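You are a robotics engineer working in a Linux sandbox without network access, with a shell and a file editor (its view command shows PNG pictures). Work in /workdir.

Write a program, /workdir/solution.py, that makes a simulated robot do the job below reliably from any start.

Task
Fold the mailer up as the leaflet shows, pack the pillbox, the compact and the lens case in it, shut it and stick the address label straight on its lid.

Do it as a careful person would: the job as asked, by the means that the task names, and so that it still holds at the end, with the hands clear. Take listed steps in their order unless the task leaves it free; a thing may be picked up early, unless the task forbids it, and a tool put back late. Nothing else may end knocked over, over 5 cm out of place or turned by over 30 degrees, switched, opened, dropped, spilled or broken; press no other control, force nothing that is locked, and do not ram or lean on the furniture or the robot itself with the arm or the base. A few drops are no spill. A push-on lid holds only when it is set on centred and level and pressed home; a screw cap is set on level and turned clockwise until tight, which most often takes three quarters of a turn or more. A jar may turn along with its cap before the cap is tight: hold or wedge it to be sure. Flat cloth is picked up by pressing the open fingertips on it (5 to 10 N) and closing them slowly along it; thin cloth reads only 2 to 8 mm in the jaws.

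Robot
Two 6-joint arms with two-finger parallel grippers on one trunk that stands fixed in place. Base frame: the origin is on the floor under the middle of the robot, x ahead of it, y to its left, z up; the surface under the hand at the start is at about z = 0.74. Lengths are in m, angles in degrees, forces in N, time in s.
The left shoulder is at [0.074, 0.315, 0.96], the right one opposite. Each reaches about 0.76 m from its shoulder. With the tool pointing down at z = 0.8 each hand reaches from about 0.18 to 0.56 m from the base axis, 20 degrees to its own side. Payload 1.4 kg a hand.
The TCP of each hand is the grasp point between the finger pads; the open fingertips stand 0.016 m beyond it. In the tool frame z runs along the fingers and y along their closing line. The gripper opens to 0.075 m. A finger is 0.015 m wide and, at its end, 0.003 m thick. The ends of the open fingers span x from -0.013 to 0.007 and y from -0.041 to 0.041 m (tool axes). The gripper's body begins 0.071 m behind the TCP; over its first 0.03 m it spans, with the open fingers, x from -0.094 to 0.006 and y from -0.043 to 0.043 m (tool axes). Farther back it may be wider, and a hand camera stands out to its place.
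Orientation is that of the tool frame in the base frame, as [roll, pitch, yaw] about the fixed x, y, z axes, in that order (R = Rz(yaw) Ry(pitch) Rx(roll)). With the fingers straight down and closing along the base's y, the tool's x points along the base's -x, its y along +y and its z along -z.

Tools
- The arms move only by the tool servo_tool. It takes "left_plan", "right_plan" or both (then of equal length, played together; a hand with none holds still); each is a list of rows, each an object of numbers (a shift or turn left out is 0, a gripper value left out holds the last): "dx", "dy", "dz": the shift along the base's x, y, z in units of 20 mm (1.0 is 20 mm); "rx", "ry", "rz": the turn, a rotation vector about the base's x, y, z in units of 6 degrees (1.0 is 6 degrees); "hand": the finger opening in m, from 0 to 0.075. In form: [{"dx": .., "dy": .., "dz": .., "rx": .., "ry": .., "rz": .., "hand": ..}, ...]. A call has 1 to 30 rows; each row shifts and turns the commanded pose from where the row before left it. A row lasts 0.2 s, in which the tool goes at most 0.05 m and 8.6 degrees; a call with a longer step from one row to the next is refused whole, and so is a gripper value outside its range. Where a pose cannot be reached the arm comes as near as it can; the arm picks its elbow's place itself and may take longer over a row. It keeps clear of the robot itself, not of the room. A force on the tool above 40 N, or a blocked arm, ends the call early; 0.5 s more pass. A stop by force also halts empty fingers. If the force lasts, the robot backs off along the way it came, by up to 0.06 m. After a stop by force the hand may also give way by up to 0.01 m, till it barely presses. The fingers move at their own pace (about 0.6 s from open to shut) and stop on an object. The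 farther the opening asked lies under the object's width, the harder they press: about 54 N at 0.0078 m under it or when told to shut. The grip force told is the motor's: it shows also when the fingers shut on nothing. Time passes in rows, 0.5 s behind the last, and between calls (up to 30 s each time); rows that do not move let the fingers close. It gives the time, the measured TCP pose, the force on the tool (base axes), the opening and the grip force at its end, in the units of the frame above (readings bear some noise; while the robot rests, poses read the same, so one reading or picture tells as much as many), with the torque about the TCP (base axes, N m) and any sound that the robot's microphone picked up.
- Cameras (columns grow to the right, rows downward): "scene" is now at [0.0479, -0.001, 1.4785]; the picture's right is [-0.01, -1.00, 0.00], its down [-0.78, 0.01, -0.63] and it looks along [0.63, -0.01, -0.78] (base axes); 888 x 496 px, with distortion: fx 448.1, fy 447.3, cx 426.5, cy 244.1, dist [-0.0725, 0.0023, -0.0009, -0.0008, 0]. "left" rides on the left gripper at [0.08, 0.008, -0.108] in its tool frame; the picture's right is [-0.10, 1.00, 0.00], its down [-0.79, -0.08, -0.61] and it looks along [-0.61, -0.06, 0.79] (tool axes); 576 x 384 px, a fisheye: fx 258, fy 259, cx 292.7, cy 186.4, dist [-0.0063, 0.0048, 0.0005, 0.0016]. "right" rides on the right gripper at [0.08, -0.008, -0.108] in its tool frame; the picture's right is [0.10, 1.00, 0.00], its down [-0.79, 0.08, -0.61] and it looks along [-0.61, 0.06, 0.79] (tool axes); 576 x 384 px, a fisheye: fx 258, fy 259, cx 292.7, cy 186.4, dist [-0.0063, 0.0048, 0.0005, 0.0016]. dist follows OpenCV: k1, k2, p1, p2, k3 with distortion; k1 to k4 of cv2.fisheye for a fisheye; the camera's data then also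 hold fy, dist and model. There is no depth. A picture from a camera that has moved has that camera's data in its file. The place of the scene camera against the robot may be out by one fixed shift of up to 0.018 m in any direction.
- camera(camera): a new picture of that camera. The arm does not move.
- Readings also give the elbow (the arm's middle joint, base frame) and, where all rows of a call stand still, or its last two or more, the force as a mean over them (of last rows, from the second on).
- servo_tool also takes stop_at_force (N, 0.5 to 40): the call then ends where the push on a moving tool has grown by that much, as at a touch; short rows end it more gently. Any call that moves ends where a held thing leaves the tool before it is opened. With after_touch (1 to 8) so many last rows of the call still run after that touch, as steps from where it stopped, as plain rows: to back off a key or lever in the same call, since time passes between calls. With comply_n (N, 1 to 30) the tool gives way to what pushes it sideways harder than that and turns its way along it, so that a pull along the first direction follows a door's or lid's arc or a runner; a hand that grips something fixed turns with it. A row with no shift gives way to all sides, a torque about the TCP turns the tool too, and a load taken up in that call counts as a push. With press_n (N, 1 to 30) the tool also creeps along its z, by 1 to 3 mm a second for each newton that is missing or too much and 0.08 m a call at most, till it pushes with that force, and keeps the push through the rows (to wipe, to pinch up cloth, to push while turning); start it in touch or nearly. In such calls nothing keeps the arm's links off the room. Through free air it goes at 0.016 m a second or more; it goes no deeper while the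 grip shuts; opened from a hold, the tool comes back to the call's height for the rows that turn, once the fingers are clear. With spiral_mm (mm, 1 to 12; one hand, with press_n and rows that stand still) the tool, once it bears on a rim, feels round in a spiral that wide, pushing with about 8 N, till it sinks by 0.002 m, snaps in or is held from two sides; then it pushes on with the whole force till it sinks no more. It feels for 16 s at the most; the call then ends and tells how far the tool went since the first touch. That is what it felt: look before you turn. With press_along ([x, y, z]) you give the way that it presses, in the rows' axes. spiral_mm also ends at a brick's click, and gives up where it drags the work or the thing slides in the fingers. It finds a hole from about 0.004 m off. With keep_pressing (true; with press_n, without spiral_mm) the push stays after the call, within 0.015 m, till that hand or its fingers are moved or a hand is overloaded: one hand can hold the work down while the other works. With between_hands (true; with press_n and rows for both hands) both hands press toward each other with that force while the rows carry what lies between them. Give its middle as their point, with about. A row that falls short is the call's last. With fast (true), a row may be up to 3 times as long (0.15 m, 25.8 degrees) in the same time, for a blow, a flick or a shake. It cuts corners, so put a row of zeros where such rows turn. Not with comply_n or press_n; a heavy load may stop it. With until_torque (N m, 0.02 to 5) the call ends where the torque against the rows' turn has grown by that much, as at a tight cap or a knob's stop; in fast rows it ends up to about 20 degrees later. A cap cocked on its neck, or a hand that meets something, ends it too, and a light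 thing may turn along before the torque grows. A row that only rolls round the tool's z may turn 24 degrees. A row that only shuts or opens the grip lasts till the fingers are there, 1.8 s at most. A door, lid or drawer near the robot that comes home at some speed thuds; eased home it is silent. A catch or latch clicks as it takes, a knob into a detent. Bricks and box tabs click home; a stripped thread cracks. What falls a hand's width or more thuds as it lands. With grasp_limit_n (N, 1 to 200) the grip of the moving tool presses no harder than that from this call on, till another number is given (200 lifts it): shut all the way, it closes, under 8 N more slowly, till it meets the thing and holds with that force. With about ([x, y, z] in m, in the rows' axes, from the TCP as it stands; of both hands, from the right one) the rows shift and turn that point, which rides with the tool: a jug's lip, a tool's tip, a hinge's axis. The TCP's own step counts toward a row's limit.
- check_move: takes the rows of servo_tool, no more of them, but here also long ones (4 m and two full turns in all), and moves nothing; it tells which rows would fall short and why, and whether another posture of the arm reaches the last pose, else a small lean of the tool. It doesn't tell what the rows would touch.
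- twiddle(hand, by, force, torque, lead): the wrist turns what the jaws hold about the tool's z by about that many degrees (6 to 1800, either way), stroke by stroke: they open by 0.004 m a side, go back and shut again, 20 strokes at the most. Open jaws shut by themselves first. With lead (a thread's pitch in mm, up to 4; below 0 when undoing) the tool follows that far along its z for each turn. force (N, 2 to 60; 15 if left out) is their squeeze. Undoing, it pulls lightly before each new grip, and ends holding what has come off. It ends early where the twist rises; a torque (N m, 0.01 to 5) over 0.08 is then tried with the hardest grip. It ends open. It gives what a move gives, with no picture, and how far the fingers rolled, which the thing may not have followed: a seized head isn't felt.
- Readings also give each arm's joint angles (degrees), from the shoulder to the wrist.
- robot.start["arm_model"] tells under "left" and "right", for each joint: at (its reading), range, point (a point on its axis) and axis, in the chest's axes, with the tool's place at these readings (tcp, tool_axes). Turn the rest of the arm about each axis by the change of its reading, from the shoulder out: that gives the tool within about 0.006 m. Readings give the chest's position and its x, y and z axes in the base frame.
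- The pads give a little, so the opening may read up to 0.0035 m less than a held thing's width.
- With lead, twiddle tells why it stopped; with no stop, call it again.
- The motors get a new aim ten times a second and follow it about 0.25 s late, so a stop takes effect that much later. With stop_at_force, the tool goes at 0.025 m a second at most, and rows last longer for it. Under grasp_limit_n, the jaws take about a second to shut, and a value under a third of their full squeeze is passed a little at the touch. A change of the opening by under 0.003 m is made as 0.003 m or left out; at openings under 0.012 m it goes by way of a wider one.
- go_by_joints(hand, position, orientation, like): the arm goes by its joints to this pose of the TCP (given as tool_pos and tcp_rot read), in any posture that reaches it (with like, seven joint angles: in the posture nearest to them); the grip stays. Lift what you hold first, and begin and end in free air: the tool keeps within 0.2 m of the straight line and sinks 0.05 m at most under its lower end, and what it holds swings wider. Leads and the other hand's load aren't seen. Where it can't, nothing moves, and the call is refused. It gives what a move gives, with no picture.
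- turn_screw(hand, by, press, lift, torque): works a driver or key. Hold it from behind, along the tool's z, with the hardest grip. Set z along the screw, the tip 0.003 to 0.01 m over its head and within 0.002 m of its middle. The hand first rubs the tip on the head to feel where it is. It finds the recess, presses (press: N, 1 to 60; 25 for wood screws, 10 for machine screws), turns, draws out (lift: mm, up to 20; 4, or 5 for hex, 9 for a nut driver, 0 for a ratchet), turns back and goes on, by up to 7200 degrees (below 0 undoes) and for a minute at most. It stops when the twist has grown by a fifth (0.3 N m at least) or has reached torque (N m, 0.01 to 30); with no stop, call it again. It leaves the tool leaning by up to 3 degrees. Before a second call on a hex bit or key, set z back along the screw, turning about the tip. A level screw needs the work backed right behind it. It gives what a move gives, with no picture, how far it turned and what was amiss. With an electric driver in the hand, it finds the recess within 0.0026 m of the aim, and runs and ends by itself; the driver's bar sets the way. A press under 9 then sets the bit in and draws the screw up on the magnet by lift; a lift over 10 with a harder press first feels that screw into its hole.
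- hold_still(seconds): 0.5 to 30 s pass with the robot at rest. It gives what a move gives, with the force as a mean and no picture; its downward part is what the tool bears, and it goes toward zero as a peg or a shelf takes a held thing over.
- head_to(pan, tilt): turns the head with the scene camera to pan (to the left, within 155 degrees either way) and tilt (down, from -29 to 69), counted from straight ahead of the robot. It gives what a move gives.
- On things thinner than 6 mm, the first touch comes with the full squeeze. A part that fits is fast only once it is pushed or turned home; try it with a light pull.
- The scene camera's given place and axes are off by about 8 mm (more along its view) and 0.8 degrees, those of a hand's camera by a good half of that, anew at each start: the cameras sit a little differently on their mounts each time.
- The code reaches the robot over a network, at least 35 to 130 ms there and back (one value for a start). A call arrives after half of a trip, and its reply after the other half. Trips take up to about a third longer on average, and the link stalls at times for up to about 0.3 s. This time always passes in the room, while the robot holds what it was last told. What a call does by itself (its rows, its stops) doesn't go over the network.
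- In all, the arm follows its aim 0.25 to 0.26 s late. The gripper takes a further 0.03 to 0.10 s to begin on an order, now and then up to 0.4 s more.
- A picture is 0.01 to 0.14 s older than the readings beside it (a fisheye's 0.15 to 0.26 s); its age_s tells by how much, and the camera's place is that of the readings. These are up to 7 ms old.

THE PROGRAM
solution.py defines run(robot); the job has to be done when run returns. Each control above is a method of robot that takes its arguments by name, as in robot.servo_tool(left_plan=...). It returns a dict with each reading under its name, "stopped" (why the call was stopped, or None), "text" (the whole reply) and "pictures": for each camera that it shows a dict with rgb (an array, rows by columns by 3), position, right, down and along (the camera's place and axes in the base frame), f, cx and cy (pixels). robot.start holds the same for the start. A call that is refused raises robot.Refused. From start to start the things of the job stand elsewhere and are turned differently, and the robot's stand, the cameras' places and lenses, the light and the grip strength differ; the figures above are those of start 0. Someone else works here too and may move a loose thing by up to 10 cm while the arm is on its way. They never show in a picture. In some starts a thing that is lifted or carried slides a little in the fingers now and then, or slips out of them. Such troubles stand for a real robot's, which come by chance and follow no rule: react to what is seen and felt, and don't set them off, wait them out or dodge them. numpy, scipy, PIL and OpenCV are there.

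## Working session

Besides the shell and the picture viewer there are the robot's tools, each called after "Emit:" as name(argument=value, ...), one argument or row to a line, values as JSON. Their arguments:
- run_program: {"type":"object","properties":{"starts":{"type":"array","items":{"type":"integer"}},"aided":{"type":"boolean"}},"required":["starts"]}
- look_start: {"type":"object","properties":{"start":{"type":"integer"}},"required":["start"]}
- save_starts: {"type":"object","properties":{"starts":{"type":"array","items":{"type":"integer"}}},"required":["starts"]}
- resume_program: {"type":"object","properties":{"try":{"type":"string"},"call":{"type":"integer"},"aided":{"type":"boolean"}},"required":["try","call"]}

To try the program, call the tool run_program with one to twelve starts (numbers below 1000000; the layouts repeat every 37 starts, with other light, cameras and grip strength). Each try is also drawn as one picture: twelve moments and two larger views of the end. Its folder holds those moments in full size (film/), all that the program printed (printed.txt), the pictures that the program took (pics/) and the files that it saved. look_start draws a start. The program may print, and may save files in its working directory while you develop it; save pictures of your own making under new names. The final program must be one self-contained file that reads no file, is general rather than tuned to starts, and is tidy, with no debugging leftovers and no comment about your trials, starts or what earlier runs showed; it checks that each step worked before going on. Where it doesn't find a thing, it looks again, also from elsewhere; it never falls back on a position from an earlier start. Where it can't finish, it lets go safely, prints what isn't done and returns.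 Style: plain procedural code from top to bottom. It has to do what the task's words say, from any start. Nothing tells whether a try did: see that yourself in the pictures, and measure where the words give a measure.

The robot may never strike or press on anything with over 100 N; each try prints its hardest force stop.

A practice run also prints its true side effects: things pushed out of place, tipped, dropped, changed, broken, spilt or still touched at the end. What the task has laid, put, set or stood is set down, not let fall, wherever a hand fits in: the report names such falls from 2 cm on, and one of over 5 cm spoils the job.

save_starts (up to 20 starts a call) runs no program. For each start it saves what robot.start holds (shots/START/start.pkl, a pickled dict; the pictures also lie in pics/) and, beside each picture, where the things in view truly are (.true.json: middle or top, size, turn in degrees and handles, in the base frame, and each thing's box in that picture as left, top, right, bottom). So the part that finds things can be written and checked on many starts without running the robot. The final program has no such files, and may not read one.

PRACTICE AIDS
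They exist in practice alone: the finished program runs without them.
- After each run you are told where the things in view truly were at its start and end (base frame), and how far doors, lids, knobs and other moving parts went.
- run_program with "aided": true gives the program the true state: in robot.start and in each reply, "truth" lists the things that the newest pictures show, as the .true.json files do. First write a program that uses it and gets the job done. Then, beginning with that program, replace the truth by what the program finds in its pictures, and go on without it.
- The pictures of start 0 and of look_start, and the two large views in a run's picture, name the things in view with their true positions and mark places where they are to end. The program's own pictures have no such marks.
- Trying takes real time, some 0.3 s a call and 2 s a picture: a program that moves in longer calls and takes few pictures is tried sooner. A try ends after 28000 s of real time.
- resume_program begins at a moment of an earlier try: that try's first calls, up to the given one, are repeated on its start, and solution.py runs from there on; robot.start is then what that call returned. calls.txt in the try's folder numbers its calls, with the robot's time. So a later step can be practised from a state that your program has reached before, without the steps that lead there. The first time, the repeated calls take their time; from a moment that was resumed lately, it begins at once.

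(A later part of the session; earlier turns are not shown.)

```bash
cd /workdir && ls && ls src dev && wc -l src/*.py && cat src/label.py
```

```text
__pycache__
dev
pics
runs
shots
solution.py
src
src_080
start0
dev:
act.py
ang.py
b.sh
build.py
cam.py
card.py
clear.py
data.py
dbg.py
dry.py
ed.py
exp1.py
exp10.py
exp11.py
exp12.py
exp13.py
exp14.py
exp15.py
exp16.py
exp17.py
exp18.py
exp19.py
exp2.py
exp20.py
exp21.py
exp22.py
exp23.py
exp24.py
exp25.py
exp26.py
exp27.py
exp28.py
exp29.py
exp3.py
exp30.py
exp31.py
exp32.py
exp33.py
exp34.py
exp35.py
exp36.py
exp37.py
exp38.py
exp39.py
exp4.py
exp40.py
exp41.py
exp42.py
exp43.py
exp44.py
exp45.py
exp46.py
exp47.py
exp5.py
exp6.py
exp7.py
exp8.py
exp9.py
fake.py
flat.py
geo.py
kin.py
l.sh
last.sh
lay.pkl
lg.sh
lib.py
model.py
mont.py
motion.py
motion0.py
paths.py
pics.py
reach.py
show.py
sl.py
t1.py
t10.py
t11.py
t12.py
t13.py
t14.py
t15.py
t16.py
t17.py
t18.py
t19.py
t2.py
t20.py
t21.py
t22.py
t23.py
t3.py
t4.py
t5.py
t6.py
t7.py
t8.py
t9.py
tc.py
tf.py
things.py
tips.py
tlog.py
tthings.py

src:
cam.py
card.py
dbg.py
erect.py
flat.py
kin.py
label.py
look.py
main.py
model.py
motion.py
pack.py
shut.py
things.py
tips.py
   53 src/cam.py
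  140 src/card.py
  150 src/dbg.py
  479 src/erect.py
   72 src/flat.py
  144 src/kin.py
  107 src/label.py
  143 src/look.py
   73 src/main.py
   78 src/model.py
  264 src/motion.py
  135 src/pack.py
  101 src/shut.py
   95 src/things.py
   27 src/tips.py
 2061 total


LID_TOP = 0.0645
LABEL_Y = -0.018
LABEL_FREE = 0.072


def pinch(G, x, z, gap, lean, pitch):
    """The right hand leaning back from the point G of a label, with its lower fingertip at x and z from it."""
    return G @ pose((x, 0, z), 270, pitch, lean, (0, gap / 2, 0)), gap


def peel_keys(L, lean, pitch, skew):
    """Down before the label's free end, under it, shut on it, and up."""
    before = -0.034 - 0.0002 * abs(skew)
    rows = (((before, 0.05, 0.04, -12), (before, 0.012, 0.04, -3), (before, -0.012, 0.04, 0)), ((-0.002, -0.012, 0.04, 0),),
            ((-0.001, -0.004, 0.018, 0), (0, 0.001, 0.0, 0)), ((0.005, 0.02, 0.0, 0), (0.015, 0.045, 0.0, 0), (0.02, 0.1, 0.0, -8)))
    return [[pinch(L @ planar(-0.03, 0, skew), x, z, gap, lean + more, pitch) for x, z, gap, more in part] for part in rows]


def lay_key(pitch, skew, slope, z=0.0, x=0.0, gap=0.0):
    """The hand with the label's far end on the lid and the label rising toward it at a slope."""
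    a, s = math.radians(slope), math.radians(skew)
    length = LABEL_FREE * math.cos(s) + 0.03 * abs(math.sin(s))
    chord = length * (1 - 0.07 * (1 - slope / 49) ** 2)
    G = S['box'] @ up(planar(0.047 - LABEL_FREE, LABEL_Y, skew), LID_TOP)
    return pinch(G, x + length - chord * math.cos(a), z + length * math.sin(a), gap, 45, pitch)


def best_pinch(L):
    """The lean, pitch and skew with which the hand reaches the label on the feeder and can lay it on the lid."""
    ways = itertools.product((45, 38, 31, 24), (-10, 0, -18), (0, -10, -20, -30, -40, 10, 20))
    for way in sorted(ways, key=lambda w: abs(w[0] - 45) / 7 + abs(w[1] + 10) / 10 + abs(w[2]) / 6):
        poses = [T for part in peel_keys(L, *way) for T, _ in part]
        wrists = np.array([apply(T, (-0.044, 0, -0.182))[:2] for T in poses])
        if (reach_margin('right', poses + [lay_key(*way[1:], 49, 0.06)[0], lay_key(*way[1:], 3, 0, -0.045)[0]]) > 0.05
                and np.linalg.norm(wrists - (0.06, -0.3), axis=1).min() > 0.16 and passable('right', poses)):
            note('pinch', way)  #dev
            return way
    raise Failed('the label is out of reach')


def peel_label():
    """Peel the label off the feeder with the right hand. Gives the hand's pitch and skew."""
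    spot('right', 'label')
    L = S['label']
    views = [moved(pose(L[:3, 3], heading, pitch), -0.02, 0, 0.075) for pitch in (20, 32, 42, 5) for heading in (200, 180)]
    view = max(views, key=lambda T: min(reach_margin('right', [T, up(T, 0.04)]), 0.1))
    move(0.18, right=[(up(view, 0.04), WIDE), view])
    settle('right', within=0.002, tries=2)
    seen, sure = locate(picture('right'), eye_of('right'), 'label', L[:2, 3], 0.03)
    note('hover label %.2f' % sure, (seen - L)[:3, 3] * 1000, '%.1f' % yaw_of(inv(L) @ seen), miss(seen, 'address label'))  #dev
    if sure < 1 or np.linalg.norm(seen[:2, 3] - L[:2, 3]) > 0.025:
        raise Failed('the feeder was moved')
    way = best_pinch(seen)
    down, under, close, off = peel_keys(seen, *way)
    move(right=down)
    settle('right')
    move(0.03, right=under)
    settle('right', tries=2)
    peek('under', 'right')  #dev
    move(0.02, 3, dict(grasp_limit_n=200), right=close)
    move(0.03, right=off)
    peek('peeled', 'right')  #dev
    note('peeled', width('right'))  #dev
    return way[1:]


def lay_label(pitch, skew):
    """Touch the hanging label's far end to the lid, lay the rest down toward the robot, and slip the fingers off it."""
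    at = partial(lay_key, pitch, skew)
    has_moved()
    move(right=[at(49, 0.06), at(49, 0.02)])
    settle('right')
    peek('over')  #dev
    move(0.03, 2, right=[at(slope) for slope in (47, 38, 28, 18, 8, 3)])
    play('left', [(pose((-0.03, 0.14, 0.16), 140, 30), 0.0), pose((0.04, 0.11, 0.1), 95, 45)], 0.15)
    hold('left', pose((0.028, LABEL_Y + 0.012, LID_TOP + 0.001), 90, 42, 0, PADS), 8, 0.03)
    peek('pressed')  #dev
    move(0.03, 2, right=[at(3, gap=0.012)])
    move(0.03, right=[at(3, 0.001, -0.02, 0.012), at(3, 0.001, -0.045, 0.012)])
    lift_off('left', 0.03)
    play('left', [pose((0.04, 0.15, 0.12), 95, 45)], 0.15)
    park('left')
    move(right=[at(3, 0.06, -0.05, 0.012)])
    park('right')


def press_label():
    """Press the label on all along, with both fingertips."""
    hand = 'left' if S['box'][1, 3] + LABEL_Y > 0 else 'right'
    for x, high in ((0.034, 0.05), (0.012, 0.01), (-0.01, 0.01), (-0.032, 0.01)):
        T = pose((x, LABEL_Y * SIDE[hand], LID_TOP + 0.001), 180, 25, 0, PADS)
        play(hand, [(up(T, high), 0.036), up(T, 0.008)], 0.15)
        play(hand, [T, (None, None, (0, 0, -12))], 0.04, 3)
        play(hand, [(up(T, 0.01), None, NO_PUSH)])
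    lift_off(hand, 0.05)
    park(hand)


def stick_label():
    park('right')
    look()
    lay_label(*peel_label())
    look()
    press_label()
    look()
```

```bash
cd /workdir && cat src/main.py && cat src/motion.py
```

```text
def back_off(hand):
    relax(hand, min(width(hand) + 0.02, WIDE))
    T = wanted(hand)
    rise = np.clip(0.95 - T[2, 3], 0.04, 0.11)
    ways = [up(T, rise), moved(T, -0.03, 0, rise), T @ frame(None, (0, 0, -rise))]
    move(0.08, **{hand: max(ways, key=lambda way: min(reach_margin(hand, [blend(T, way, 0.5), way]), 0.02))})
    aim_at(hand, wanted(hand))
    park(hand)


def retreat():
    """Let go safely of whatever is held, and bring both hands back, the higher one first."""
    hands = sorted(SIDE, key=lambda hand: -where(hand)[2, 3])
    moves = [set_aside] * (S.get('load') is not None) + [partial(back_off, hand) for hand in hands]
    for _ in range(2):
        for act in moves[:]:
            with contextlib.suppress(Failed, S['robot'].Refused):
                act()
                moves.remove(act)


def attempt(step, free=None, tries=3):
    """Do a step. Where it fails, stand back, look at how the mailer and its free flaps are now, and try again."""
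    for left in range(tries, 0, -1):
        try:
            return step()
        except (Failed, S['robot'].Refused) as trouble:
            note('TROUBLE', trouble)  #dev
            peek('trouble')  #dev
            retreat()
            if left == 1:
                raise
            if free is not None:
                look(free=free)


def job():
    """The steps in their order: what each is, how it is done, and which flaps it may leave anywhere within a range."""
    walls = {'front': (-3, 115), 'back': (-3, 95)}
    steps = [('finding the blank', get_bearings, None), ('finding the board and the feeder', find_stands, {}),
             ('raising the back wall', fold_back, walls), ('raising the front wall', fold_front, walls)]
    for hand in ('right', 'left'):
        name = hand + ' inner'
        steps.append(('lifting the %s side' % hand, partial(pry_up, hand, INNER, name, 32), {name: (-3, 75)}))
    for hand in ('left', 'right'):
        ears = {'%s %s ear' % (hand, wall): (-60, 120) for wall in walls}
        steps.append(('folding the %s ears in' % hand, partial(fold_ears, hand), {**walls, **ears}))
    for hand, step in (('right', fold_first_side), ('left', fold_second_side)):
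        side = {hand + ' outer': (-3, 93), hand + ' inner': (0, 100)}
        steps.append(('locking the %s side wall' % hand, partial(step, hand), {**side, **walls}))
    steps += [('packing the ' + name, partial(pack, name), {}) for name in PACKING]
    lid = {'lid': (-15, 93), 'tuck': (-20, 100)}
    steps += [('folding the %s wing in' % hand, partial(fold_wing, hand), lid) for hand in SIDE]
    return steps + [('shutting the lid', shut, lid), ('sticking the label on', stick_label, {})]


def run(robot):
    begin(robot)
    steps = job()
    steps = resume(robot, steps)  #dev
    for k, (name, step, free) in enumerate(steps):
        checkpoint(name)  #dev
        try:
            attempt(step, free)
        except (Failed, robot.Refused) as trouble:
            print('Stopped at %s: %s.' % (name, trouble))
            print('Not done: %s.' % ', '.join(name for name, _, _ in steps[k:]))
            finish()  #dev
            return
    finish()  #dev
    print('The mailer is packed, shut and labelled.')


# The joints are springs behind dry friction: how stiff they are, and how far they trail their aim
# when they go down and when they go up.
STIFF = np.array([80.0, 80.0, 80.0, 10.0, 10.0, 10.0])
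TRAIL = np.radians([[-0.38, -2.1, -1.1, -1.35, -0.95, -0.72], [0.38, 1.5, 0.75, 1.1, 0.9, 0.72]])
PLAY = np.radians([0.25, 0.05, 0.0, 0.1, 0.2, 0.08])
MOST_BIAS = np.radians([1.2, 1.5, 1.2, 5, 5, 3])
TIP = 0.016
WIDE = 0.075
NO_PUSH = np.zeros(6)

S = {}


class Failed(Exception):
    """A step could not be done."""


def begin(robot):
    S.clear()
    S.update(robot=robot, reply=robot.start, heard=0)
    if robot.start['t'] > 1: return  #dev
    for hand in SIDE:
        T = read_pose(robot.start, hand)
        mount = inv(T) @ cam_pose(robot.start['pictures'][hand])
        S[hand] = dict(aim=T, want=ik(hand, T)[0], way=np.zeros(6), push=NO_PUSH, trail=TRAIL.copy(),
                       grip=min(robot.start[hand + '_gripper_width'], WIDE), offset=np.zeros(6), play=PLAY.copy(), bias=np.zeros(6),
                       mount=mount, eye=mount)


def jacobian(hand, q):
    L = links(hand, q)
    axes = [T[:3, a] for T, a in zip(L, (2, 1, 1, 1, 0, 2))]
    return np.array([np.r_[np.cross(a, L[-1][:3, 3] - T[:3, 3]), a] for a, T in zip(axes, L)]).T


def motor_angles(hand):
    return ik(hand, read_pose(S['reply'], hand))[0]


def joints(hand):
    """The true joint angles, as far as they are known."""
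    H = S[hand]
    return motor_angles(hand) + H['offset'] - H['play'] * H['way']


def to_tip(T):
    return T @ frame(None, (0, 0, TIP))


def tip_ik(hand, T):
    return ik(hand, T @ frame(None, (0, 0, -TIP)))


def where(hand):
    """Pose of the point between the fingertips."""
    return to_tip(fk(hand, joints(hand)))


def angles_for(hand, T):
    """Joint angles for a fingertip pose; where that is only just within reach or not quite, the hand leans a little."""
    def leant(turn):
        return frame(rotmat(turn) @ T[:3, :3], T[:3, 3])

    for _ in range(30):
        q, margin = tip_ik(hand, T)
        if margin > 0.04:
            return q
        T = leant(0.008 * unit([tip_ik(hand, leant(axis))[1] - margin + 1e-9 for axis in 0.002 * np.eye(3)]))
    if margin < -0.02:
        note('REACH', hand, np.degrees(q), T[:3, 3] * 1000)  #dev
        raise Failed('a place is out of the %s hand\'s reach' % hand)
    return q


def wanted(hand):
    return to_tip(fk(hand, S[hand]['want']))


def wrench(push):
    """A force, or a force and a torque, as six numbers."""
    return np.r_[push, 0, 0, 0][:6]


def send(rows, again=True, **options):
    """rows: hand -> list of (joint angles, opening, push). The aim leads by the friction and the push."""
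    aims = {}
    for hand, path in rows.items():
        H = S[hand]
        aims[hand] = [(H['aim'], H['grip'])]
        for q, grip, push in path:
            H['way'] = np.clip(H['way'] + (q - H['want']) / np.radians(0.06), -1, 1)
            lead = H['trail'].mean(0) + H['way'] * (np.diff(H['trail'], axis=0)[0] / 2 + H['play'])
            lead = lead + jacobian(hand, q).T @ push / STIFF + H['bias'] - H['offset']
            H['aim'] = fk(hand, np.clip(q + lead, Q_LOW + 0.005, Q_HIGH - 0.005))
            H['want'], H['grip'], H['push'] = q, grip, push
            aims[hand].append((H['aim'], grip))
    done, now = 0, {hand: a.pop(0)[0] for hand, a in aims.items()}
    while done < len(path):
        plans, owner = {hand + '_plan': [] for hand in rows}, []
        for k in range(done, len(path)):
            steps = {hand: row_between(now[hand], a[k][0]) for hand, a in aims.items()}
            size = np.array([list(row.values()) for row in steps.values()])
            parts = int(max(np.linalg.norm(size[:, :3], axis=1).max() / 2.4, np.linalg.norm(size[:, 3:], axis=1).max() / 1.38)) + 1
            if owner and len(owner) + parts > 30:
                break
            owner += [k] * parts
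            for hand, row in steps.items():
                opening = float(np.clip(aims[hand][k][1], 0, WIDE))
                plans[hand + '_plan'] += [dict({n: v / parts for n, v in row.items()}, hand=opening)] * parts
                now[hand] = aims[hand][k][0]
        reply = S['reply'] = S['robot'].servo_tool(**plans, **options)
        said(reply)  #dev
        S['heard'] += 'click' in reply['text']
        if 'out of reach' in reply['text']:
            for hand in rows:
                S[hand]['aim'] = read_pose(reply, hand)
            raise Failed('an arm could not get where it had to')
        done = owner[-1] + 1
        if reply['stopped']:
            # A stop sets the aims of both hands back to where they are.
            for hand in SIDE:
                S[hand]['aim'] = now[hand] = read_pose(reply, hand)
            row = re.search(r'row (\d+)', reply['stopped'])
            go_on = 'held thing' in reply['stopped'] and row
            if not go_on:
                for hand in rows:
                    S[hand].update(way=np.zeros(6), push=NO_PUSH, bias=np.zeros(6))
                    S[hand]['want'] = joints(hand)
            for hand in SIDE:
                if hand not in rows and again:
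                    send({hand: [(S[hand]['want'], S[hand]['grip'], S[hand]['push'])] * 2}, again=False)
            if not go_on:
                return False
            done = owner[int(row.group(1)) - 1]
    for hand in rows:
        S[hand]['aim'] = now[hand]
    return True


def move(speed=0.12, rest=1, options=None, **paths):
    """Lead the fingertips through their paths together. A path is a pose or a list of poses, each alone or
    as (pose, opening, push), where None keeps what was; paths of several poses keep step with each other."""
    count = max(len(p) if isinstance(p, list) else 1 for p in paths.values())
    keys = {}
    for hand, path in paths.items():
        H = S[hand]
        keys[hand] = [(wanted(hand), H['grip'], H['push'])]
        for key in path if isinstance(path, list) else [path]:
            key = (key + (None,) * 2)[:3] if isinstance(key, tuple) else (key, None, None)
            keys[hand].append(tuple(old if new is None else new for old, new in zip(keys[hand][-1], key)))
        keys[hand] += [keys[hand][-1]] * (count + 1 - len(keys[hand]))
    rows = {hand: [] for hand in paths}
    for k in range(count):
        n = 1
        for key in keys.values():
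            A, B = key[k][0], key[k + 1][0]
            way = max(np.linalg.norm(B[:3, 3] - A[:3, 3]), 0.2 * np.linalg.norm(rotvec(B[:3, :3] @ A[:3, :3].T)))
            n = max(n, math.ceil(way / (0.2 * speed) - 0.01))
        for hand, key in keys.items():
            (A, g0, f0), (B, g1, f1) = key[k], key[k + 1]
            for i in range(1, n + 1):
                s = i / n
                rows[hand].append((angles_for(hand, blend(A, B, s)), g0 + (g1 - g0) * s, wrench(f0) * (1 - s) + wrench(f1) * s))
    for path in rows.values():
        path += [path[-1]] * rest
    return send(rows, **(options or {}))


def settle(*hands, within=0.001, tries=4):
    """In free air: learn the friction from what is missing, and close the gap."""
    for _ in range(tries):
        rows = {}
        for hand in hands:
            H = S[hand]
            gap = H['want'] - joints(hand)
            miss = jacobian(hand, H['want']) @ gap
            if np.linalg.norm(miss[:3]) < within and np.linalg.norm(miss[3:]) < 10 * within:
                continue
            for j in np.nonzero(np.abs(gap) > np.radians(0.05))[0]:
                if abs(H['way'][j]) > 0.9:
                    k = int(H['way'][j] > 0)
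                    H['trail'][k, j] = np.clip(H['trail'][k, j] + 0.75 * gap[j], TRAIL[k, j] - 0.017, TRAIL[k, j] + 0.017)
                if gap[j] * H['way'][j] > 0 or abs(gap[j]) > np.radians(0.15):
                    H['way'][j] = np.sign(gap[j])
            rows[hand] = [(H['want'], H['grip'], H['push'])] * 2
        if not rows:
            return
        send(rows)


def make_up(hand, gain=0.7):
    """Under load: add what the joints fell short by to their lead. Gives how far the fingertips are off."""
    H = S[hand]
    gap = H['want'] - joints(hand)
    H['bias'] = np.clip(H['bias'] + gain * gap, -MOST_BIAS, MOST_BIAS)
    return np.linalg.norm(where(hand)[:3, 3] - wanted(hand)[:3, 3])


def unload(hand):
    S[hand].update(bias=np.zeros(6), push=NO_PUSH)


def stay(hand, rows=3, grip=None, **options):
    """Keep the hand where it is for some rows, with another opening if one is given."""
    H = S[hand]
    send({hand: [(H['want'], H['grip'] if grip is None else grip, H['push'])] * rows}, **options)


def relax(hand, grip):
    """Take all load off the hand where it has got to, then open it."""
    unload(hand)
    S[hand].update(way=np.zeros(6))
    S[hand].update(want=joints(hand))
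    stay(hand)
    stay(hand, 3, grip, grasp_limit_n=200)


def wait(seconds):
    S['reply'] = S['robot'].hold_still(seconds=seconds)


def width(hand):
    return S['reply'][hand + '_gripper_width']


def reach_margin(hand, poses):
    return min(tip_ik(hand, T)[1] for T in poses)


def passable(hand, poses):
    """Whether the arm can go through the poses without meeting the robot."""
    H = S[hand]
    aims = [H['aim']] + [fk(hand, tip_ik(hand, T)[0] + H['trail'].mean(0) - H['offset']) for T in poses]
    text = S['robot'].check_move(**{hand + '_plan': [row_between(A, B) for A, B in zip(aims, aims[1:])]})['text']
    note('CHECK', text[:400].replace('\n', ' / '))  #dev
    return 'short by' not in text


def aim_at(hand, T):
    """In free air: go to a pose by the joints, whatever the arm was told before."""
    H, q = S[hand], tip_ik(hand, T)[0]
    aim = fk(hand, q + H['trail'].mean(0) - H['offset'])
    S['reply'] = S['robot'].go_by_joints(hand=hand, position=aim[:3, 3].tolist(),
                                         orientation=Rot.from_matrix(aim[:3, :3]).as_euler('xyz', degrees=True).tolist())
    H.update(aim=aim, want=q, way=np.zeros(6))


def park(*hands):
    """Bring the hands out of the scene camera's view of the table."""
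    for hand in hands:
        unload(hand)
    move(0.2, **{hand: pose((0.3, 0.4 * SIDE[hand], 1.03), 180, 25) for hand in hands})


def picture(camera):
    pic = S['robot'].camera(camera=camera)['pictures'][camera]
    keep(camera, pic)  #dev
    return pic


def eye_of(hand):
    return fk(hand, joints(hand)) @ S[hand]['eye']
```

```bash
cd /workdir && cat src/erect.py
```

```text
OTHER = {'left': 'right', 'right': 'left'}
WALL = 0.063
# A flap that is pried off the table: its crease (x across it, toward the floor), which way round the hand stands
# to it, and the hand's pitch.
FRONT = planar(-0.0565, 0.04), -1, 38
INNER = planar(0, 0.158, -90), 1, 27
ON_FLAT_TUCK = pose((0.243, 0.055, 0.002), 110, 40)


def in_base(hand, key, B):
    """A key is a pose or (pose, opening, push) in the axes B, as the left hand would play it."""
    T, grip, push = (key + (None,) * 2)[:3] if isinstance(key, tuple) else (key, None, None)
    if push is not None:
        s = SIDE[hand]
        push = ((wrench(push) * (1, s, 1, s, 1, s)).reshape(2, 3) @ B[:3, :3].T).ravel()
    return None if T is None else B @ mirror(hand, T), grip, push


def play(hand, keys, speed=0.06, rest=1, **options):
    """Lead the hand through keys in the mailer's axes."""
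    move(speed, rest, options, **{hand: [in_base(hand, key, S['box']) for key in keys]})


def strain(hand, keys, speed=0.06, gain=0.7):
    """Play keys under load, a call each, making up for what the hand falls short by."""
    for key in keys:
        play(hand, [key], speed)
        make_up(hand, gain)


def approach(hand, keys):
    play(hand, keys, 0.15)
    settle(hand)


def local(hand):
    return mirror(hand, inv(S['box']) @ where(hand))


def panel(name, **angles):
    """Frame of a panel, of the left one where there are two, at these angles."""
    def full(part):
        return part if part in PANELS else 'left ' + part.replace('_', ' ')
    return panel_frames({full(part): a for part, a in angles.items()})[full(name)]


def hold(hand, T, force=18, high=0.08):
    """Press the shut fingertips on the card."""
    approach(hand, [(up(T, high), 0.0), up(T, 0.016)])
    play(hand, [T, (None, None, (0, 0, -force))], 0.03)


def lift_off(hand, high=0.09):
    unload(hand)
    move(**{hand: [up(wanted(hand), 0.01), up(wanted(hand), high)]})


def jaws(flap, x, z, roll=0, y=0):
    """The hand across a flap's crease, with the point y of its closing line at x and z."""
    crease, way, pitch = flap
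    return crease @ pose((x, 0, z), -90 * way, pitch, way * roll, (0.005, -way * y, 0))


def pry(hand, flap, strokes):
    """One fingertip holds the card down at the crease, while the other presses on the flap's edge and rolls it up."""
    crease, way, _ = flap
    inward, x = crease[:3, 0], 0.0075
    for stroke in range(strokes):
        play(hand, [jaws(flap, x, 0.01, 2, WIDE / 2)], 0.12)
        settle(hand, tries=3)
        play(hand, [jaws(flap, x, 0.002, 2, WIDE / 2)], 0.02)
        play(hand, [(None, None, 1.5 * inward + (0, 0, -10)), (None, None, 3 * inward + (0, 0, -22))], rest=2)
        stay(hand, 1, 0.042, grasp_limit_n=13)
        gap = width(hand)
        x = apply(inv(crease) @ local(hand), (0.005, -way * gap / 2, 0))[0]
        note('squeezed', gap, '%.1f' % (x * 1000))  #dev
        play(hand, [(jaws(flap, x, 0.002, roll, gap / 2), None, inward + (0, 0, -22)) for roll in (-5, -15, -28, -36, -43)], rest=6)
        play(hand, [(jaws(flap, x, 0.002, -43, WIDE / 2), WIDE, (0, 0, -10))], 0.12, grasp_limit_n=200)
        x = 0.004
        play(hand, [(jaws(flap, x, 0.008, -38, WIDE / 2), None, NO_PUSH), jaws(flap, x, 0.011, -20, WIDE / 2)], 0.12)
    play(hand, [jaws(flap, x, 0.1, -5, WIDE / 2)], 0.15)


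def pry_up(hand, flap, name, enough):
    """Pry at a flat flap until it stays up by enough degrees to be gripped."""
    for _ in range(5):
        if S['angles'].get(name, 0) >= enough:
            return
        play(hand, [(jaws(flap, 0.0075, 0.1, 2, WIDE / 2), WIDE), jaws(flap, 0.0075, 0.04, 2, WIDE / 2)], 0.15)
        if flap is FRONT and has_moved():
            lift_off(hand)
            raise Failed('the mailer was moved')
        pry(hand, flap, 2 if S['angles'].get(name, 0) < 12 else 1)
        park(hand)
        look({name: 28}, {name: (-3, 60)})
    if S['angles'][name] < enough - 6:
        raise Failed('a flap would not come up')


def take(hand, flap, angle, slack=0.0, push=NO_PUSH):
    """Shut the jaws on a slanting flap, raising it upright as they shut."""
    deep = min(0.026, WALL * math.sin(math.radians(angle)) - 0.002)
    keys = []
    for a in np.radians(np.linspace(min(angle, 80), 90, 7)):
        gap = min(deep / math.tan(a) + CARD / math.sin(a) + slack, WIDE - 0.004) * (a < 1.57)
        keys.append((jaws(flap, -WALL * math.cos(a) - 0.0015, WALL * math.sin(a) - deep, 0, -gap / 2), gap, push))
    T, gap, _ = keys[0]
    T, gap = moved(T, *flap[0][:3, 0] * -0.003), min(gap + 0.012, WIDE)
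    approach(hand, [(up(T, 0.08), gap), up(T, 0.004)])
    play(hand, keys, 0.05, 3)
    note('taken', width(hand), S['reply'][hand + '_grip_force'])  #dev
    if not 0.0008 < width(hand) < 0.006:
        raise Failed('a flap was missed')


def room(points):
    """How far the points are from the board, and from the feeder."""
    return outside(points, S['board'], 0.13, 0.25), outside(points, S['label'] @ planar(0.025, 0), 0.145, 0.12)


def work_place():
    """The y at which the mailer and the hands have most room between the board and the feeder."""
    def merit(y):
        fingers = room(np.array([(0.42 + x, y + side, 0) for x in (-0.02, 0.02) for side in (-0.235, 0.235)]))[0]
        hands = room(np.array([(0.42 + x, y + side, 0) for x in np.arange(-0.1, 0.11, 0.02) for side in (-0.26, 0.26)]))[1]
        return min(*room(RIM + (0.42, y, 0)), fingers, hands, 0.03) - 0.2 * abs(y)
    return max(np.arange(-0.07, 0.071, 0.005), key=merit)


def turning_place(hand, grasp, y):
    """The place near y at which both hands reach to turn the floor over."""
    def merit(place):
        B = up(planar(*place), FLOOR)
        reach = min(reach_margin(hand, [B @ mirror(hand, lift_key(grasp, a, 97 - a)[0]) for a in (120, 143)]),
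                    reach_margin(OTHER[hand], [B @ mirror(OTHER[hand], up(ON_FLAT_TUCK, 0.03))]))
        return min(*room(apply(B, RIM)), 0.02) + min(reach - 0.1, 0) - 0.05 * math.hypot(place[0] - 0.365, place[1] - y)
    return max(itertools.product((0.365, 0.35, 0.335), np.arange(-0.07, 0.071, 0.01)), key=merit)


def slide_path(hand, grasp, x, y):
    """Poses that take the mailer to a place, square to the robot, clear of other things and within reach."""
    start, end = np.array([*S['box'][:2, 3], yaw_of(S['box'])]), np.array([x, y, 0])
    farthest = max(apply(S['box'], RIM)[:, 0].max(), 0.73)

    def path(shares):
        via = start + (end - start) * shares
        return [up(planar(*p), FLOOR) for p in [*np.linspace(start, via, 6)[1:], *np.linspace(via, end, 6)[1:]]]

    def merit(shares):
        points = np.concatenate([apply(B, RIM[::3]) for B in path(shares)])
        reach = reach_margin(hand, [B @ mirror(hand, grasp) for B in path(shares)])
        return min(*room(points), farthest + 0.015 - points[:, 0].max(), 0.015, reach - 0.05) - 0.002 * np.ptp(shares)
    return path(max(itertools.product((0.5, 0, 1), repeat=3), key=merit))


def front_hand():
    """The hand that best reaches the front wall where the blank lies."""
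    def merit(hand):
        poses = [S['box'] @ mirror(hand, jaws(FRONT, 0.005, z, roll, WIDE / 2)) for z, roll in ((0.1, 2), (0, 2), (0, -43))]
        behind = min(apply(T, [(0.08, 0, -0.125), (-0.044, 0, -0.2)])[:, 0].min() for T in poses)
        return min(reach_margin(hand, poses), 4 * (behind - 0.19))
    note('front hand', ['%.2f' % merit(hand) for hand in SIDE])  #dev
    return max(SIDE, key=merit)


def grasp_on_front(hand):
    """The hand's pose on the front wall, as it would be on the flat blank."""
    T = local(hand)
    angle = math.degrees(math.atan2(T[0, 1], T[2, 1]))
    look({'front': angle})
    x, y, _ = (inv(panel('front', front=angle)) @ local(hand))[:3, 3]
    note('grasp %.1f %.1f at %.1f' % (x * 1000, y * 1000, angle), width(hand))  #dev
    if width(hand) < 0.0008 or not -0.112 < x < -0.07 or abs(y) > 0.075:
        raise Failed('the front wall has slipped from the fingers')
    return pose((x, y, 0), 90, FRONT[2], -90)


def lift_key(grasp, floor, front, lift=0, twist=0, along=0):
    """The front wall in the hand, at an angle to the floor, which is itself tilted up about the back crease."""
    tilt = planar(0.0565, 0) @ frame(ry(math.radians(floor))) @ planar(-0.0565, 0)
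    T = tilt @ panel('front', front=front) @ grasp
    force = tilt[:3, :3] @ (along, 0, lift)
    return T, None, np.r_[force, np.cross(apply(tilt, (-0.0565, 0.02, 0)) - apply(T, (0, 0, -TIP)), force) + (0, twist, 0)]


def slide(hand, grasp, x, y):
    """Slide the mailer along the table by its front wall. Gives the grasp as it is then."""
    unload(hand)
    key = lift_key(grasp, 0, 78)
    path = slide_path(hand, key[0], x, y)
    move(0.08, **{hand: [in_base(hand, key, B) for B in [S['box']] + path]})
    settle(hand, tries=2)
    S['box'] = path[-1]
    return grasp_on_front(hand)


def fold_back():
    """Crease the back wall: one hand holds the lid down, the other turns the floor up and over by the front wall."""
    hand = front_hand()
    other, y = OTHER[hand], work_place()
    S['place'] = 0.42, y
    note('work place', '%.3f' % y, hand)  #dev
    pry_up(hand, FRONT, 'front', 26)
    take(hand, FRONT, S['angles']['front'], push=(0, 0, -2.5, 0, 0.2, 0))
    grasp = grasp_on_front(hand)
    note('turning place', np.multiply(turning_place(hand, grasp, y), 1000))  #dev
    grasp = slide(hand, grasp, *turning_place(hand, grasp, y))

    def keys(*rows):
        return [lift_key(grasp, *row) for row in rows]

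    if S['angles'].get('back', 0) < 25:
        hold(other, pose((0.092, 0.05, 0.002), 80, 42))
        play(hand, keys((5, 72, 1), (20, 58, 2, -0.1), (40, 42, 2.7, -0.15), (60, 28, 3, -0.17), (74, 20, 3.2, -0.17)), 0.07, 4)
        play(hand, keys((55, 35, 1.5, -0.1), (36, 50, 0, 0, 2)), 0.08)
        lift_off(other, 0.02)
    else:
        play(hand, keys((20, 62), (S['angles']['back'], 50, 0, 0, 2)), 0.08)
        play(other, [(pose((0.2, 0.25, 0.06), 110, 40), 0.0)], 0.15)
    hold(other, ON_FLAT_TUCK, 15, 0.02)
    strain(hand, keys((55, 40, 2, -0.08, 4), (76, 22, 3.2, -0.15, 5), (100, -6, 4, -0.2, 5), (120, -26, 4.2, -0.22, 4),
                      *[(143, -46, 4.5, -0.22, 4)] * 3))
    wait(4)
    unload(hand)
    play(hand, keys((120, -26, 2, -0.15, 3), (100, -6, 1, -0.1, 2), (80, 18, 0, -0.05, 1)), 0.08)
    lift_off(other, 0.02)
    play(other, [pose((0.2, 0.25, 0.04), 110, 40), pose((0.0, 0.32, 0.15), 140, 10)], 0.15)
    park(other)
    play(hand, keys((50, 45), (25, 62), (0, 78)), 0.08)
    look({'back': 65, 'front': 78}, {'back': (20, 95)})
    grasp = slide(hand, grasp_on_front(hand), *S['place'])
    strain(hand, keys((0, 100, -2.5, 0.22), (0, 122, -2.5, 0.22)))
    unload(hand)
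    play(hand, keys((0, 100), (0, 80)) + [(None, 0.04)], rest=3)
    lift_off(hand)
    park(hand)
    look({'front': 68}, {'back': (20, 95), 'front': (35, 100)})
    if S['angles']['back'] < 48:
        raise Failed('the back wall does not stay up')


def put_back():
    """Where the mailer has strayed from the work place, slide it back by its front wall."""
    goal = up(planar(*S['place']), FLOOR)
    off = inv(goal) @ S['box']
    if np.linalg.norm(off[:2, 3]) < 0.018 and abs(yaw_of(off)) < 5:
        return
    note('put back', off[:2, 3] * 1000, yaw_of(off))  #dev
    hand = 'left' if S['box'][1, 3] > 0 else 'right'
    T = lift_key(pose((-0.1, 0.04, 0), 90, FRONT[2], -90), 0, min(S['angles']['front'], 88))[0]
    approach(hand, [(moved(T, -0.02, 0, 0.09), 0.03), up(T, 0.035)])
    play(hand, [T, (None, 0.0)], rest=4, grasp_limit_n=200)
    if not 0.0008 < width(hand) < 0.006:
        raise Failed('the front wall was missed')
    S['box'] = goal
    play(hand, [T], 0.08)
    settle(hand, tries=2)
    stay(hand, 3, 0.03)
    play(hand, [up(T, 0.035), moved(T, -0.02, 0, 0.09)], 0.12)
    park(hand)
    look()


def fold_front(hand='right'):
    """Press the front wall over onto the floor, so that it springs back to upright."""
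    def key(angle, force):
        a = math.radians(min(180 - angle, max(22, 165 - angle)))
        return (pose(apply(panel('front', front=angle), (-0.0985, 0.04, -0.002)), 90, 36, 0, (0.005, -0.015, 0)), 0.03,
                (force * math.sin(a), 0, -force * math.cos(a)))

    hold(OTHER[hand], pose((0.028, 0.055, 0.002), 90, 32), 20)
    edge = -0.0565 - WALL * max(math.cos(math.radians(S['angles']['front'])), 0.05)
    T = pose((edge - 0.009, 0.04, 0.04), 90, 36, 0, (0.005, -0.015, 0))
    approach(hand, [(up(T, 0.07), 0.03), T])
    play(hand, [key(90, 1), key(110, 3), key(130, 5), key(142, 8)], 0.05)
    for row in ((150, 13), (158, 17), (164, 19)):
        play(hand, [key(*row)], 0.03, 6)
    wait(3)
    play(hand, [key(angle, 0) for angle in (150, 120, 95, 80)], 0.12)
    lift_off(hand, 0.06)
    lift_off(OTHER[hand])
    park('left', 'right')
    ears = [hand + ' front ear' for hand in SIDE]
    look({'front': 93, **dict.fromkeys(ears, -42)}, {'front': (72, 115), 'back': (40, 95), **dict.fromkeys(ears, (-65, 15))})
    if S['angles']['front'] < 82:
        raise Failed('the front wall does not stay up')


def ear_keys(which, wall):
    """The way to an ear, the push that bends it far in, and the way back."""
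    def at(ear, along, heading, pitch, roll, force=0.0, out=0.034):
        F = panel(which + '_ear', **{which: wall, which + '_ear': ear})
        p = apply(F, ((0.0565 + along) * (1 if which == 'back' else -1), 0.085 + out, -0.006))
        return pose(p, -heading, pitch, roll, (0.002, 0, 0)), 0.0, F[:3, 2] * force

    if which == 'front':
        to = [(pose((-0.118, 0.116, 0.1), -125, 0, 16), 0.0), pose((-0.118, 0.116, 0.014), -115, 0, 16)]
        push = ((0, 0.014, 115, 0, 26, 0.5), (45, 0.013, 140, 0, 25, 1), (90, 0.014, 170, 8, 26, 1.4),
                (120, 0.015, 185, 6, 24, 1.6), (140, 0.014, 185, 2, 20, 1.7), (162, 0.013, 185, 0, 15, 1.8))
        back = ((135, 0.016, 185, 4, 20), (110, 0.018, 180, 8, 20), (72, 0.03, 175, 12, 20))
    else:
        to = [(pose((0.1, 0.18, 0.11), 180, 15, 45), 0.0), pose((0.105, 0.145, 0.06), 180, 7, 45), pose((0.09, 0.128, 0.012), 180, 2, 45)]
        push = ((0, 0.016, 180, 0, 45, 0.5, 0.041), (25, 0.014, 180, 5, 42, 1, 0.04), (55, 0.012, 180, 18, 35, 1.1, 0.038),
                (90, 0.012, 180, 30, 22, 1.2), (120, 0.012, 180, 38, 20, 1.3), (140, 0.012, 180, 40, 20, 1.5),
                (162, 0.012, 180, 42, 15, 1.7))
        back = ((135, 0.012, 180, 40, 20), (110, 0.012, 180, 38, 20), (72, 0.025, 180, 30, 25))
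    return to, [at(*row) for row in push], [at(*row) for row in back]


def fold_ears(hand):
    """Bend both ears of one side in, while the other hand holds the floor down."""
    ears = {which: '%s %s ear' % (hand, which) for which in ('back', 'front')}
    put_back()
    hold(OTHER[hand], pose((0.005, 0.035, 0.002), 180, 15, 15), 18, 0.11)
    for which, name in ears.items():
        if S['angles'].get(name, 0) < 70:
            DEV['show'] = [name, which, hand + ' outer']  #dev
            to, push, back = ear_keys(which, min(90, S['angles'][which]))
            approach(hand, to)
            for key in push:
                strain(hand, [key], gain=0.6)
                tell('ear', hand, 'scene')  #dev
            stay(hand, 8)
            unload(hand)
            play(hand, back + [up(back[-1][0], 0.1)], 0.12)
    DEV['show'] = None  #dev
    lift_off(OTHER[hand], 0.11)
    park('left', 'right')
    look(dict.fromkeys(ears.values(), 88), {**dict.fromkeys(ears.values(), (-50, 120)), 'back': (40, 95), 'front': (72, 110)})
    if min(S['angles'][name] for name in ears.values()) < 70:
        raise Failed('an ear does not stay in')


def span(P, Q, heading, pitch):
    """The pose and the opening that put the fingertips at P (the tool's -y) and Q."""
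    y, x = unit(Q - P), pose((0, 0, 0), heading)[:3, 0]
    x = unit(x - y * (x @ y))
    R = np.c_[x, y, np.cross(x, y)] @ ry(-math.radians(pitch))
    return frame(R, (P + Q) / 2 - R @ (0.005, 0, 0)), np.linalg.norm(Q - P)


def on_ear(wall, grip=0.0, force=0, ear=90):
    return pose(apply(panel('back_ear', back=wall, back_ear=ear), (0.0825, 0.119, 0)), 180, wall - 55), grip, (0, 0, -force)


def on_side(z, grip=None, force=0, twist=0, inward=0, x=0.041):
    """The jaws astride the double side wall; the gripper's body bears on the strip along its top, and a twist
    about that strip takes the inner wall's foot outward."""
    T, F = pose((x, 0.0845, z), 180, 49), np.array((0, -inward, -force))
    strip = frame(None, (0, 0.0845, WALL))
    T = strip @ frame(rx(0.06 * twist)) @ inv(strip) @ T
    return T, grip, np.r_[F, np.cross(T[:3, :3] @ (0.006, 0, -0.071), F) + (twist, 0, 0)]


def raise_side(hand):
    """Take the inner wall and crease the outer one by it."""
    def key(outer, slant, force):
        F = panel('inner', outer=outer, inner=slant - outer) @ inv(panel('inner', inner=90))
        return F @ jaws(INNER, 0, WALL - 0.026), None, panel('outer', outer=outer)[:3, 2] * force

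    if S['angles'].get(hand + ' outer', 0) > 25:
        return
    take(hand, INNER, S['angles'][hand + ' inner'], 0.012)
    play(hand, [key(15, 92, 2.5), key(35, 94, 2.5), key(60, 96, 2), key(87, 98, 2), key(70, 97, 0.5), key(52, 95, 0)], rest=2)
    stay(hand, 3, 0.04)
    lift_off(hand, 0.045)


def roll_side(hand):
    """With a fingertip on each wall, roll the inner one over the ears."""
    def start(outer, top, inner, roll, grip, force, out):
        F = panel('inner', outer=outer, top=top, inner=inner)
        return pose(apply(F, (0.036, 0.158 + out, -0.003)), 180, 47, roll, (0.005, -grip / 2, 0)), grip, F[:3, 2] * force

    def vee(outer, top, inner, on_inner, on_outer, force=2.5):
        F, G = panel('inner', outer=outer, top=top, inner=inner), panel('outer', outer=outer)
        T, grip = span(apply(F, (0.036, 0.158 + on_inner, -0.0015)), apply(G, (0.036, 0.088 + on_outer, -0.0015)), 180, 47)
        return T, grip, F[:3, 2] * 2.5 + G[:3, 2] * force

    T = pose((0.036, 0.165, 0.085), 180, 47, 38, (0.005, -0.03, 0))
    approach(hand, [(moved(T, -0.02, 0, 0.04), 0.06), T])
    play(hand, [start(66, 2, 50, 42, 0.06, 2, 0.035), start(74, 5, 68, 46, 0.056, 2.7, 0.033),
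                vee(88, 9, 78, 0.033, 0.043, 1.5), vee(91, 10, 100, 0.035, 0.038), vee(90, 10, 120, 0.036, 0.036),
                vee(90, 10, 140, 0.036, 0.036), on_side(0.028, 0.017, 2, x=0.033), on_side(0.021, 0.014, 4, x=0.031)], 0.05, 2)
    tell('astride', hand)  #dev
    play(hand, [on_side(0.013, None, 13, x=0.033)], 0.015, 5)
    tell('creased', hand)  #dev


def narrow(hand, asked):
    """Bring the jaws just as close as the double wall is thick, without gripping it. Gives the opening last asked."""
    for _ in range(5):
        stay(hand, 3, 0.015)
        stay(hand, 4, asked)
        note('narrow', '%.4f' % asked, width(hand), S['reply'][hand + '_grip_force'])  #dev
        if S['reply'][hand + '_grip_force'] > 8 and width(hand) < 0.0104:
            asked += 0.0003
        elif width(hand) > 0.0103:
            asked = max(asked - 0.0003, 0.0092)
        else:
            break
    return asked


def seat_side(hand):
    """Press on the strip until the tabs have clicked into the floor, then press them right home."""
    def press(force, twist, rest):
        play(hand, [on_side(0.013, None, 5, twist), on_side(0.011, None, force, twist, force / 5)], 0.01, rest)
        tell('press %d' % force, hand)  #dev

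    clicks, asked = S['heard'], 0.0099
    for _ in range(6):
        play(hand, [on_side(0.014, None, 3), (on_side(0.022)[0], 0.015, NO_PUSH)], 0.02, 2)
        asked = narrow(hand, asked)
        play(hand, [on_side(0.015, None, 3)], 0.02)
        for force, twist in ((14, 0.1), (20, 0.3), (24, 0.1)):
            if S['heard'] == clicks and S['reply'][hand + '_grip_force'] < 15:
                press(force, twist, 6)
        if S['heard'] > clicks:
            break
    play(hand, [on_side(0.013, None, 4)], 0.01, 2)
    stay(hand, 3, 0.022)
    press(23, 0, 8)
    press(26, 0, 8)
    play(hand, [on_side(0.013, None, 4), on_side(0.023, None, 0)], 0.02, 2)
    stay(hand, 3, 0.045)
    play(hand, [moved(on_side(0.024)[0], -0.02, 0, 0.08)], 0.08)
    tell('left', hand)  #dev


def look_at_side(hand):
    outer, top, inner, *ears = [hand + part for part in (' outer', ' top', ' inner', ' front ear', ' back ear')]
    look(dict.fromkeys([outer, top, inner, *ears, 'back', 'front'], 89), {outer: (30, 93), 'back': (55, 93), 'lid': (-15, 10)})
    if S['angles'][outer] < 78:
        S['angles'].update({top: 38, inner: 72})
        raise Failed('the %s side wall has not locked' % hand)


def fold_first_side(hand):
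    """The other hand holds the back wall upright by its own ear, and the mailer down with it."""
    other = OTHER[hand]
    put_back()
    key = on_ear(S['angles']['back'] + 2, 0.03, 0, S['angles'][other + ' back ear'])
    approach(other, [(moved(key[0], -0.03, 0, 0.07), 0.03), key])
    stay(other, 3, 0.0)
    if not 0.0008 < width(other) < 0.006:
        raise Failed('an ear was missed')
    play(other, [on_ear(75, force=2), on_ear(88, force=6), on_ear(92, force=12)], 0.05, 3)
    look({'back': 90, other + ' back ear': 90})
    raise_side(hand)
    roll_side(hand)
    seat_side(hand)
    play(other, [on_ear(90)], 0.03, 3)
    stay(other, 3, 0.025)
    play(other, [moved(on_ear(90)[0], -0.03, 0, 0.08)], 0.12)
    park('left', 'right')
    look_at_side(hand)


def fold_second_side(hand):
    """The other hand holds the mailer by the side wall that is locked."""
    other, T = OTHER[hand], pose((0.03, 0.0845, 0.028), 180, 42)
    put_back()
    approach(other, [(moved(T, -0.02, 0, 0.09), 0.035), up(T, 0.02)])
    play(other, [T])
    stay(other, 3, 0.0, grasp_limit_n=25)
    if not 0.007 < width(other) < 0.013:
        raise Failed('the side wall was missed')
    play(other, [(None, None, (0, 0, -10))])
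    look()
    raise_side(hand)
    roll_side(hand)
    seat_side(hand)
    relax(other, 0.03)
    lift_off(other)
    park('left', 'right')
    look_at_side(hand)
```

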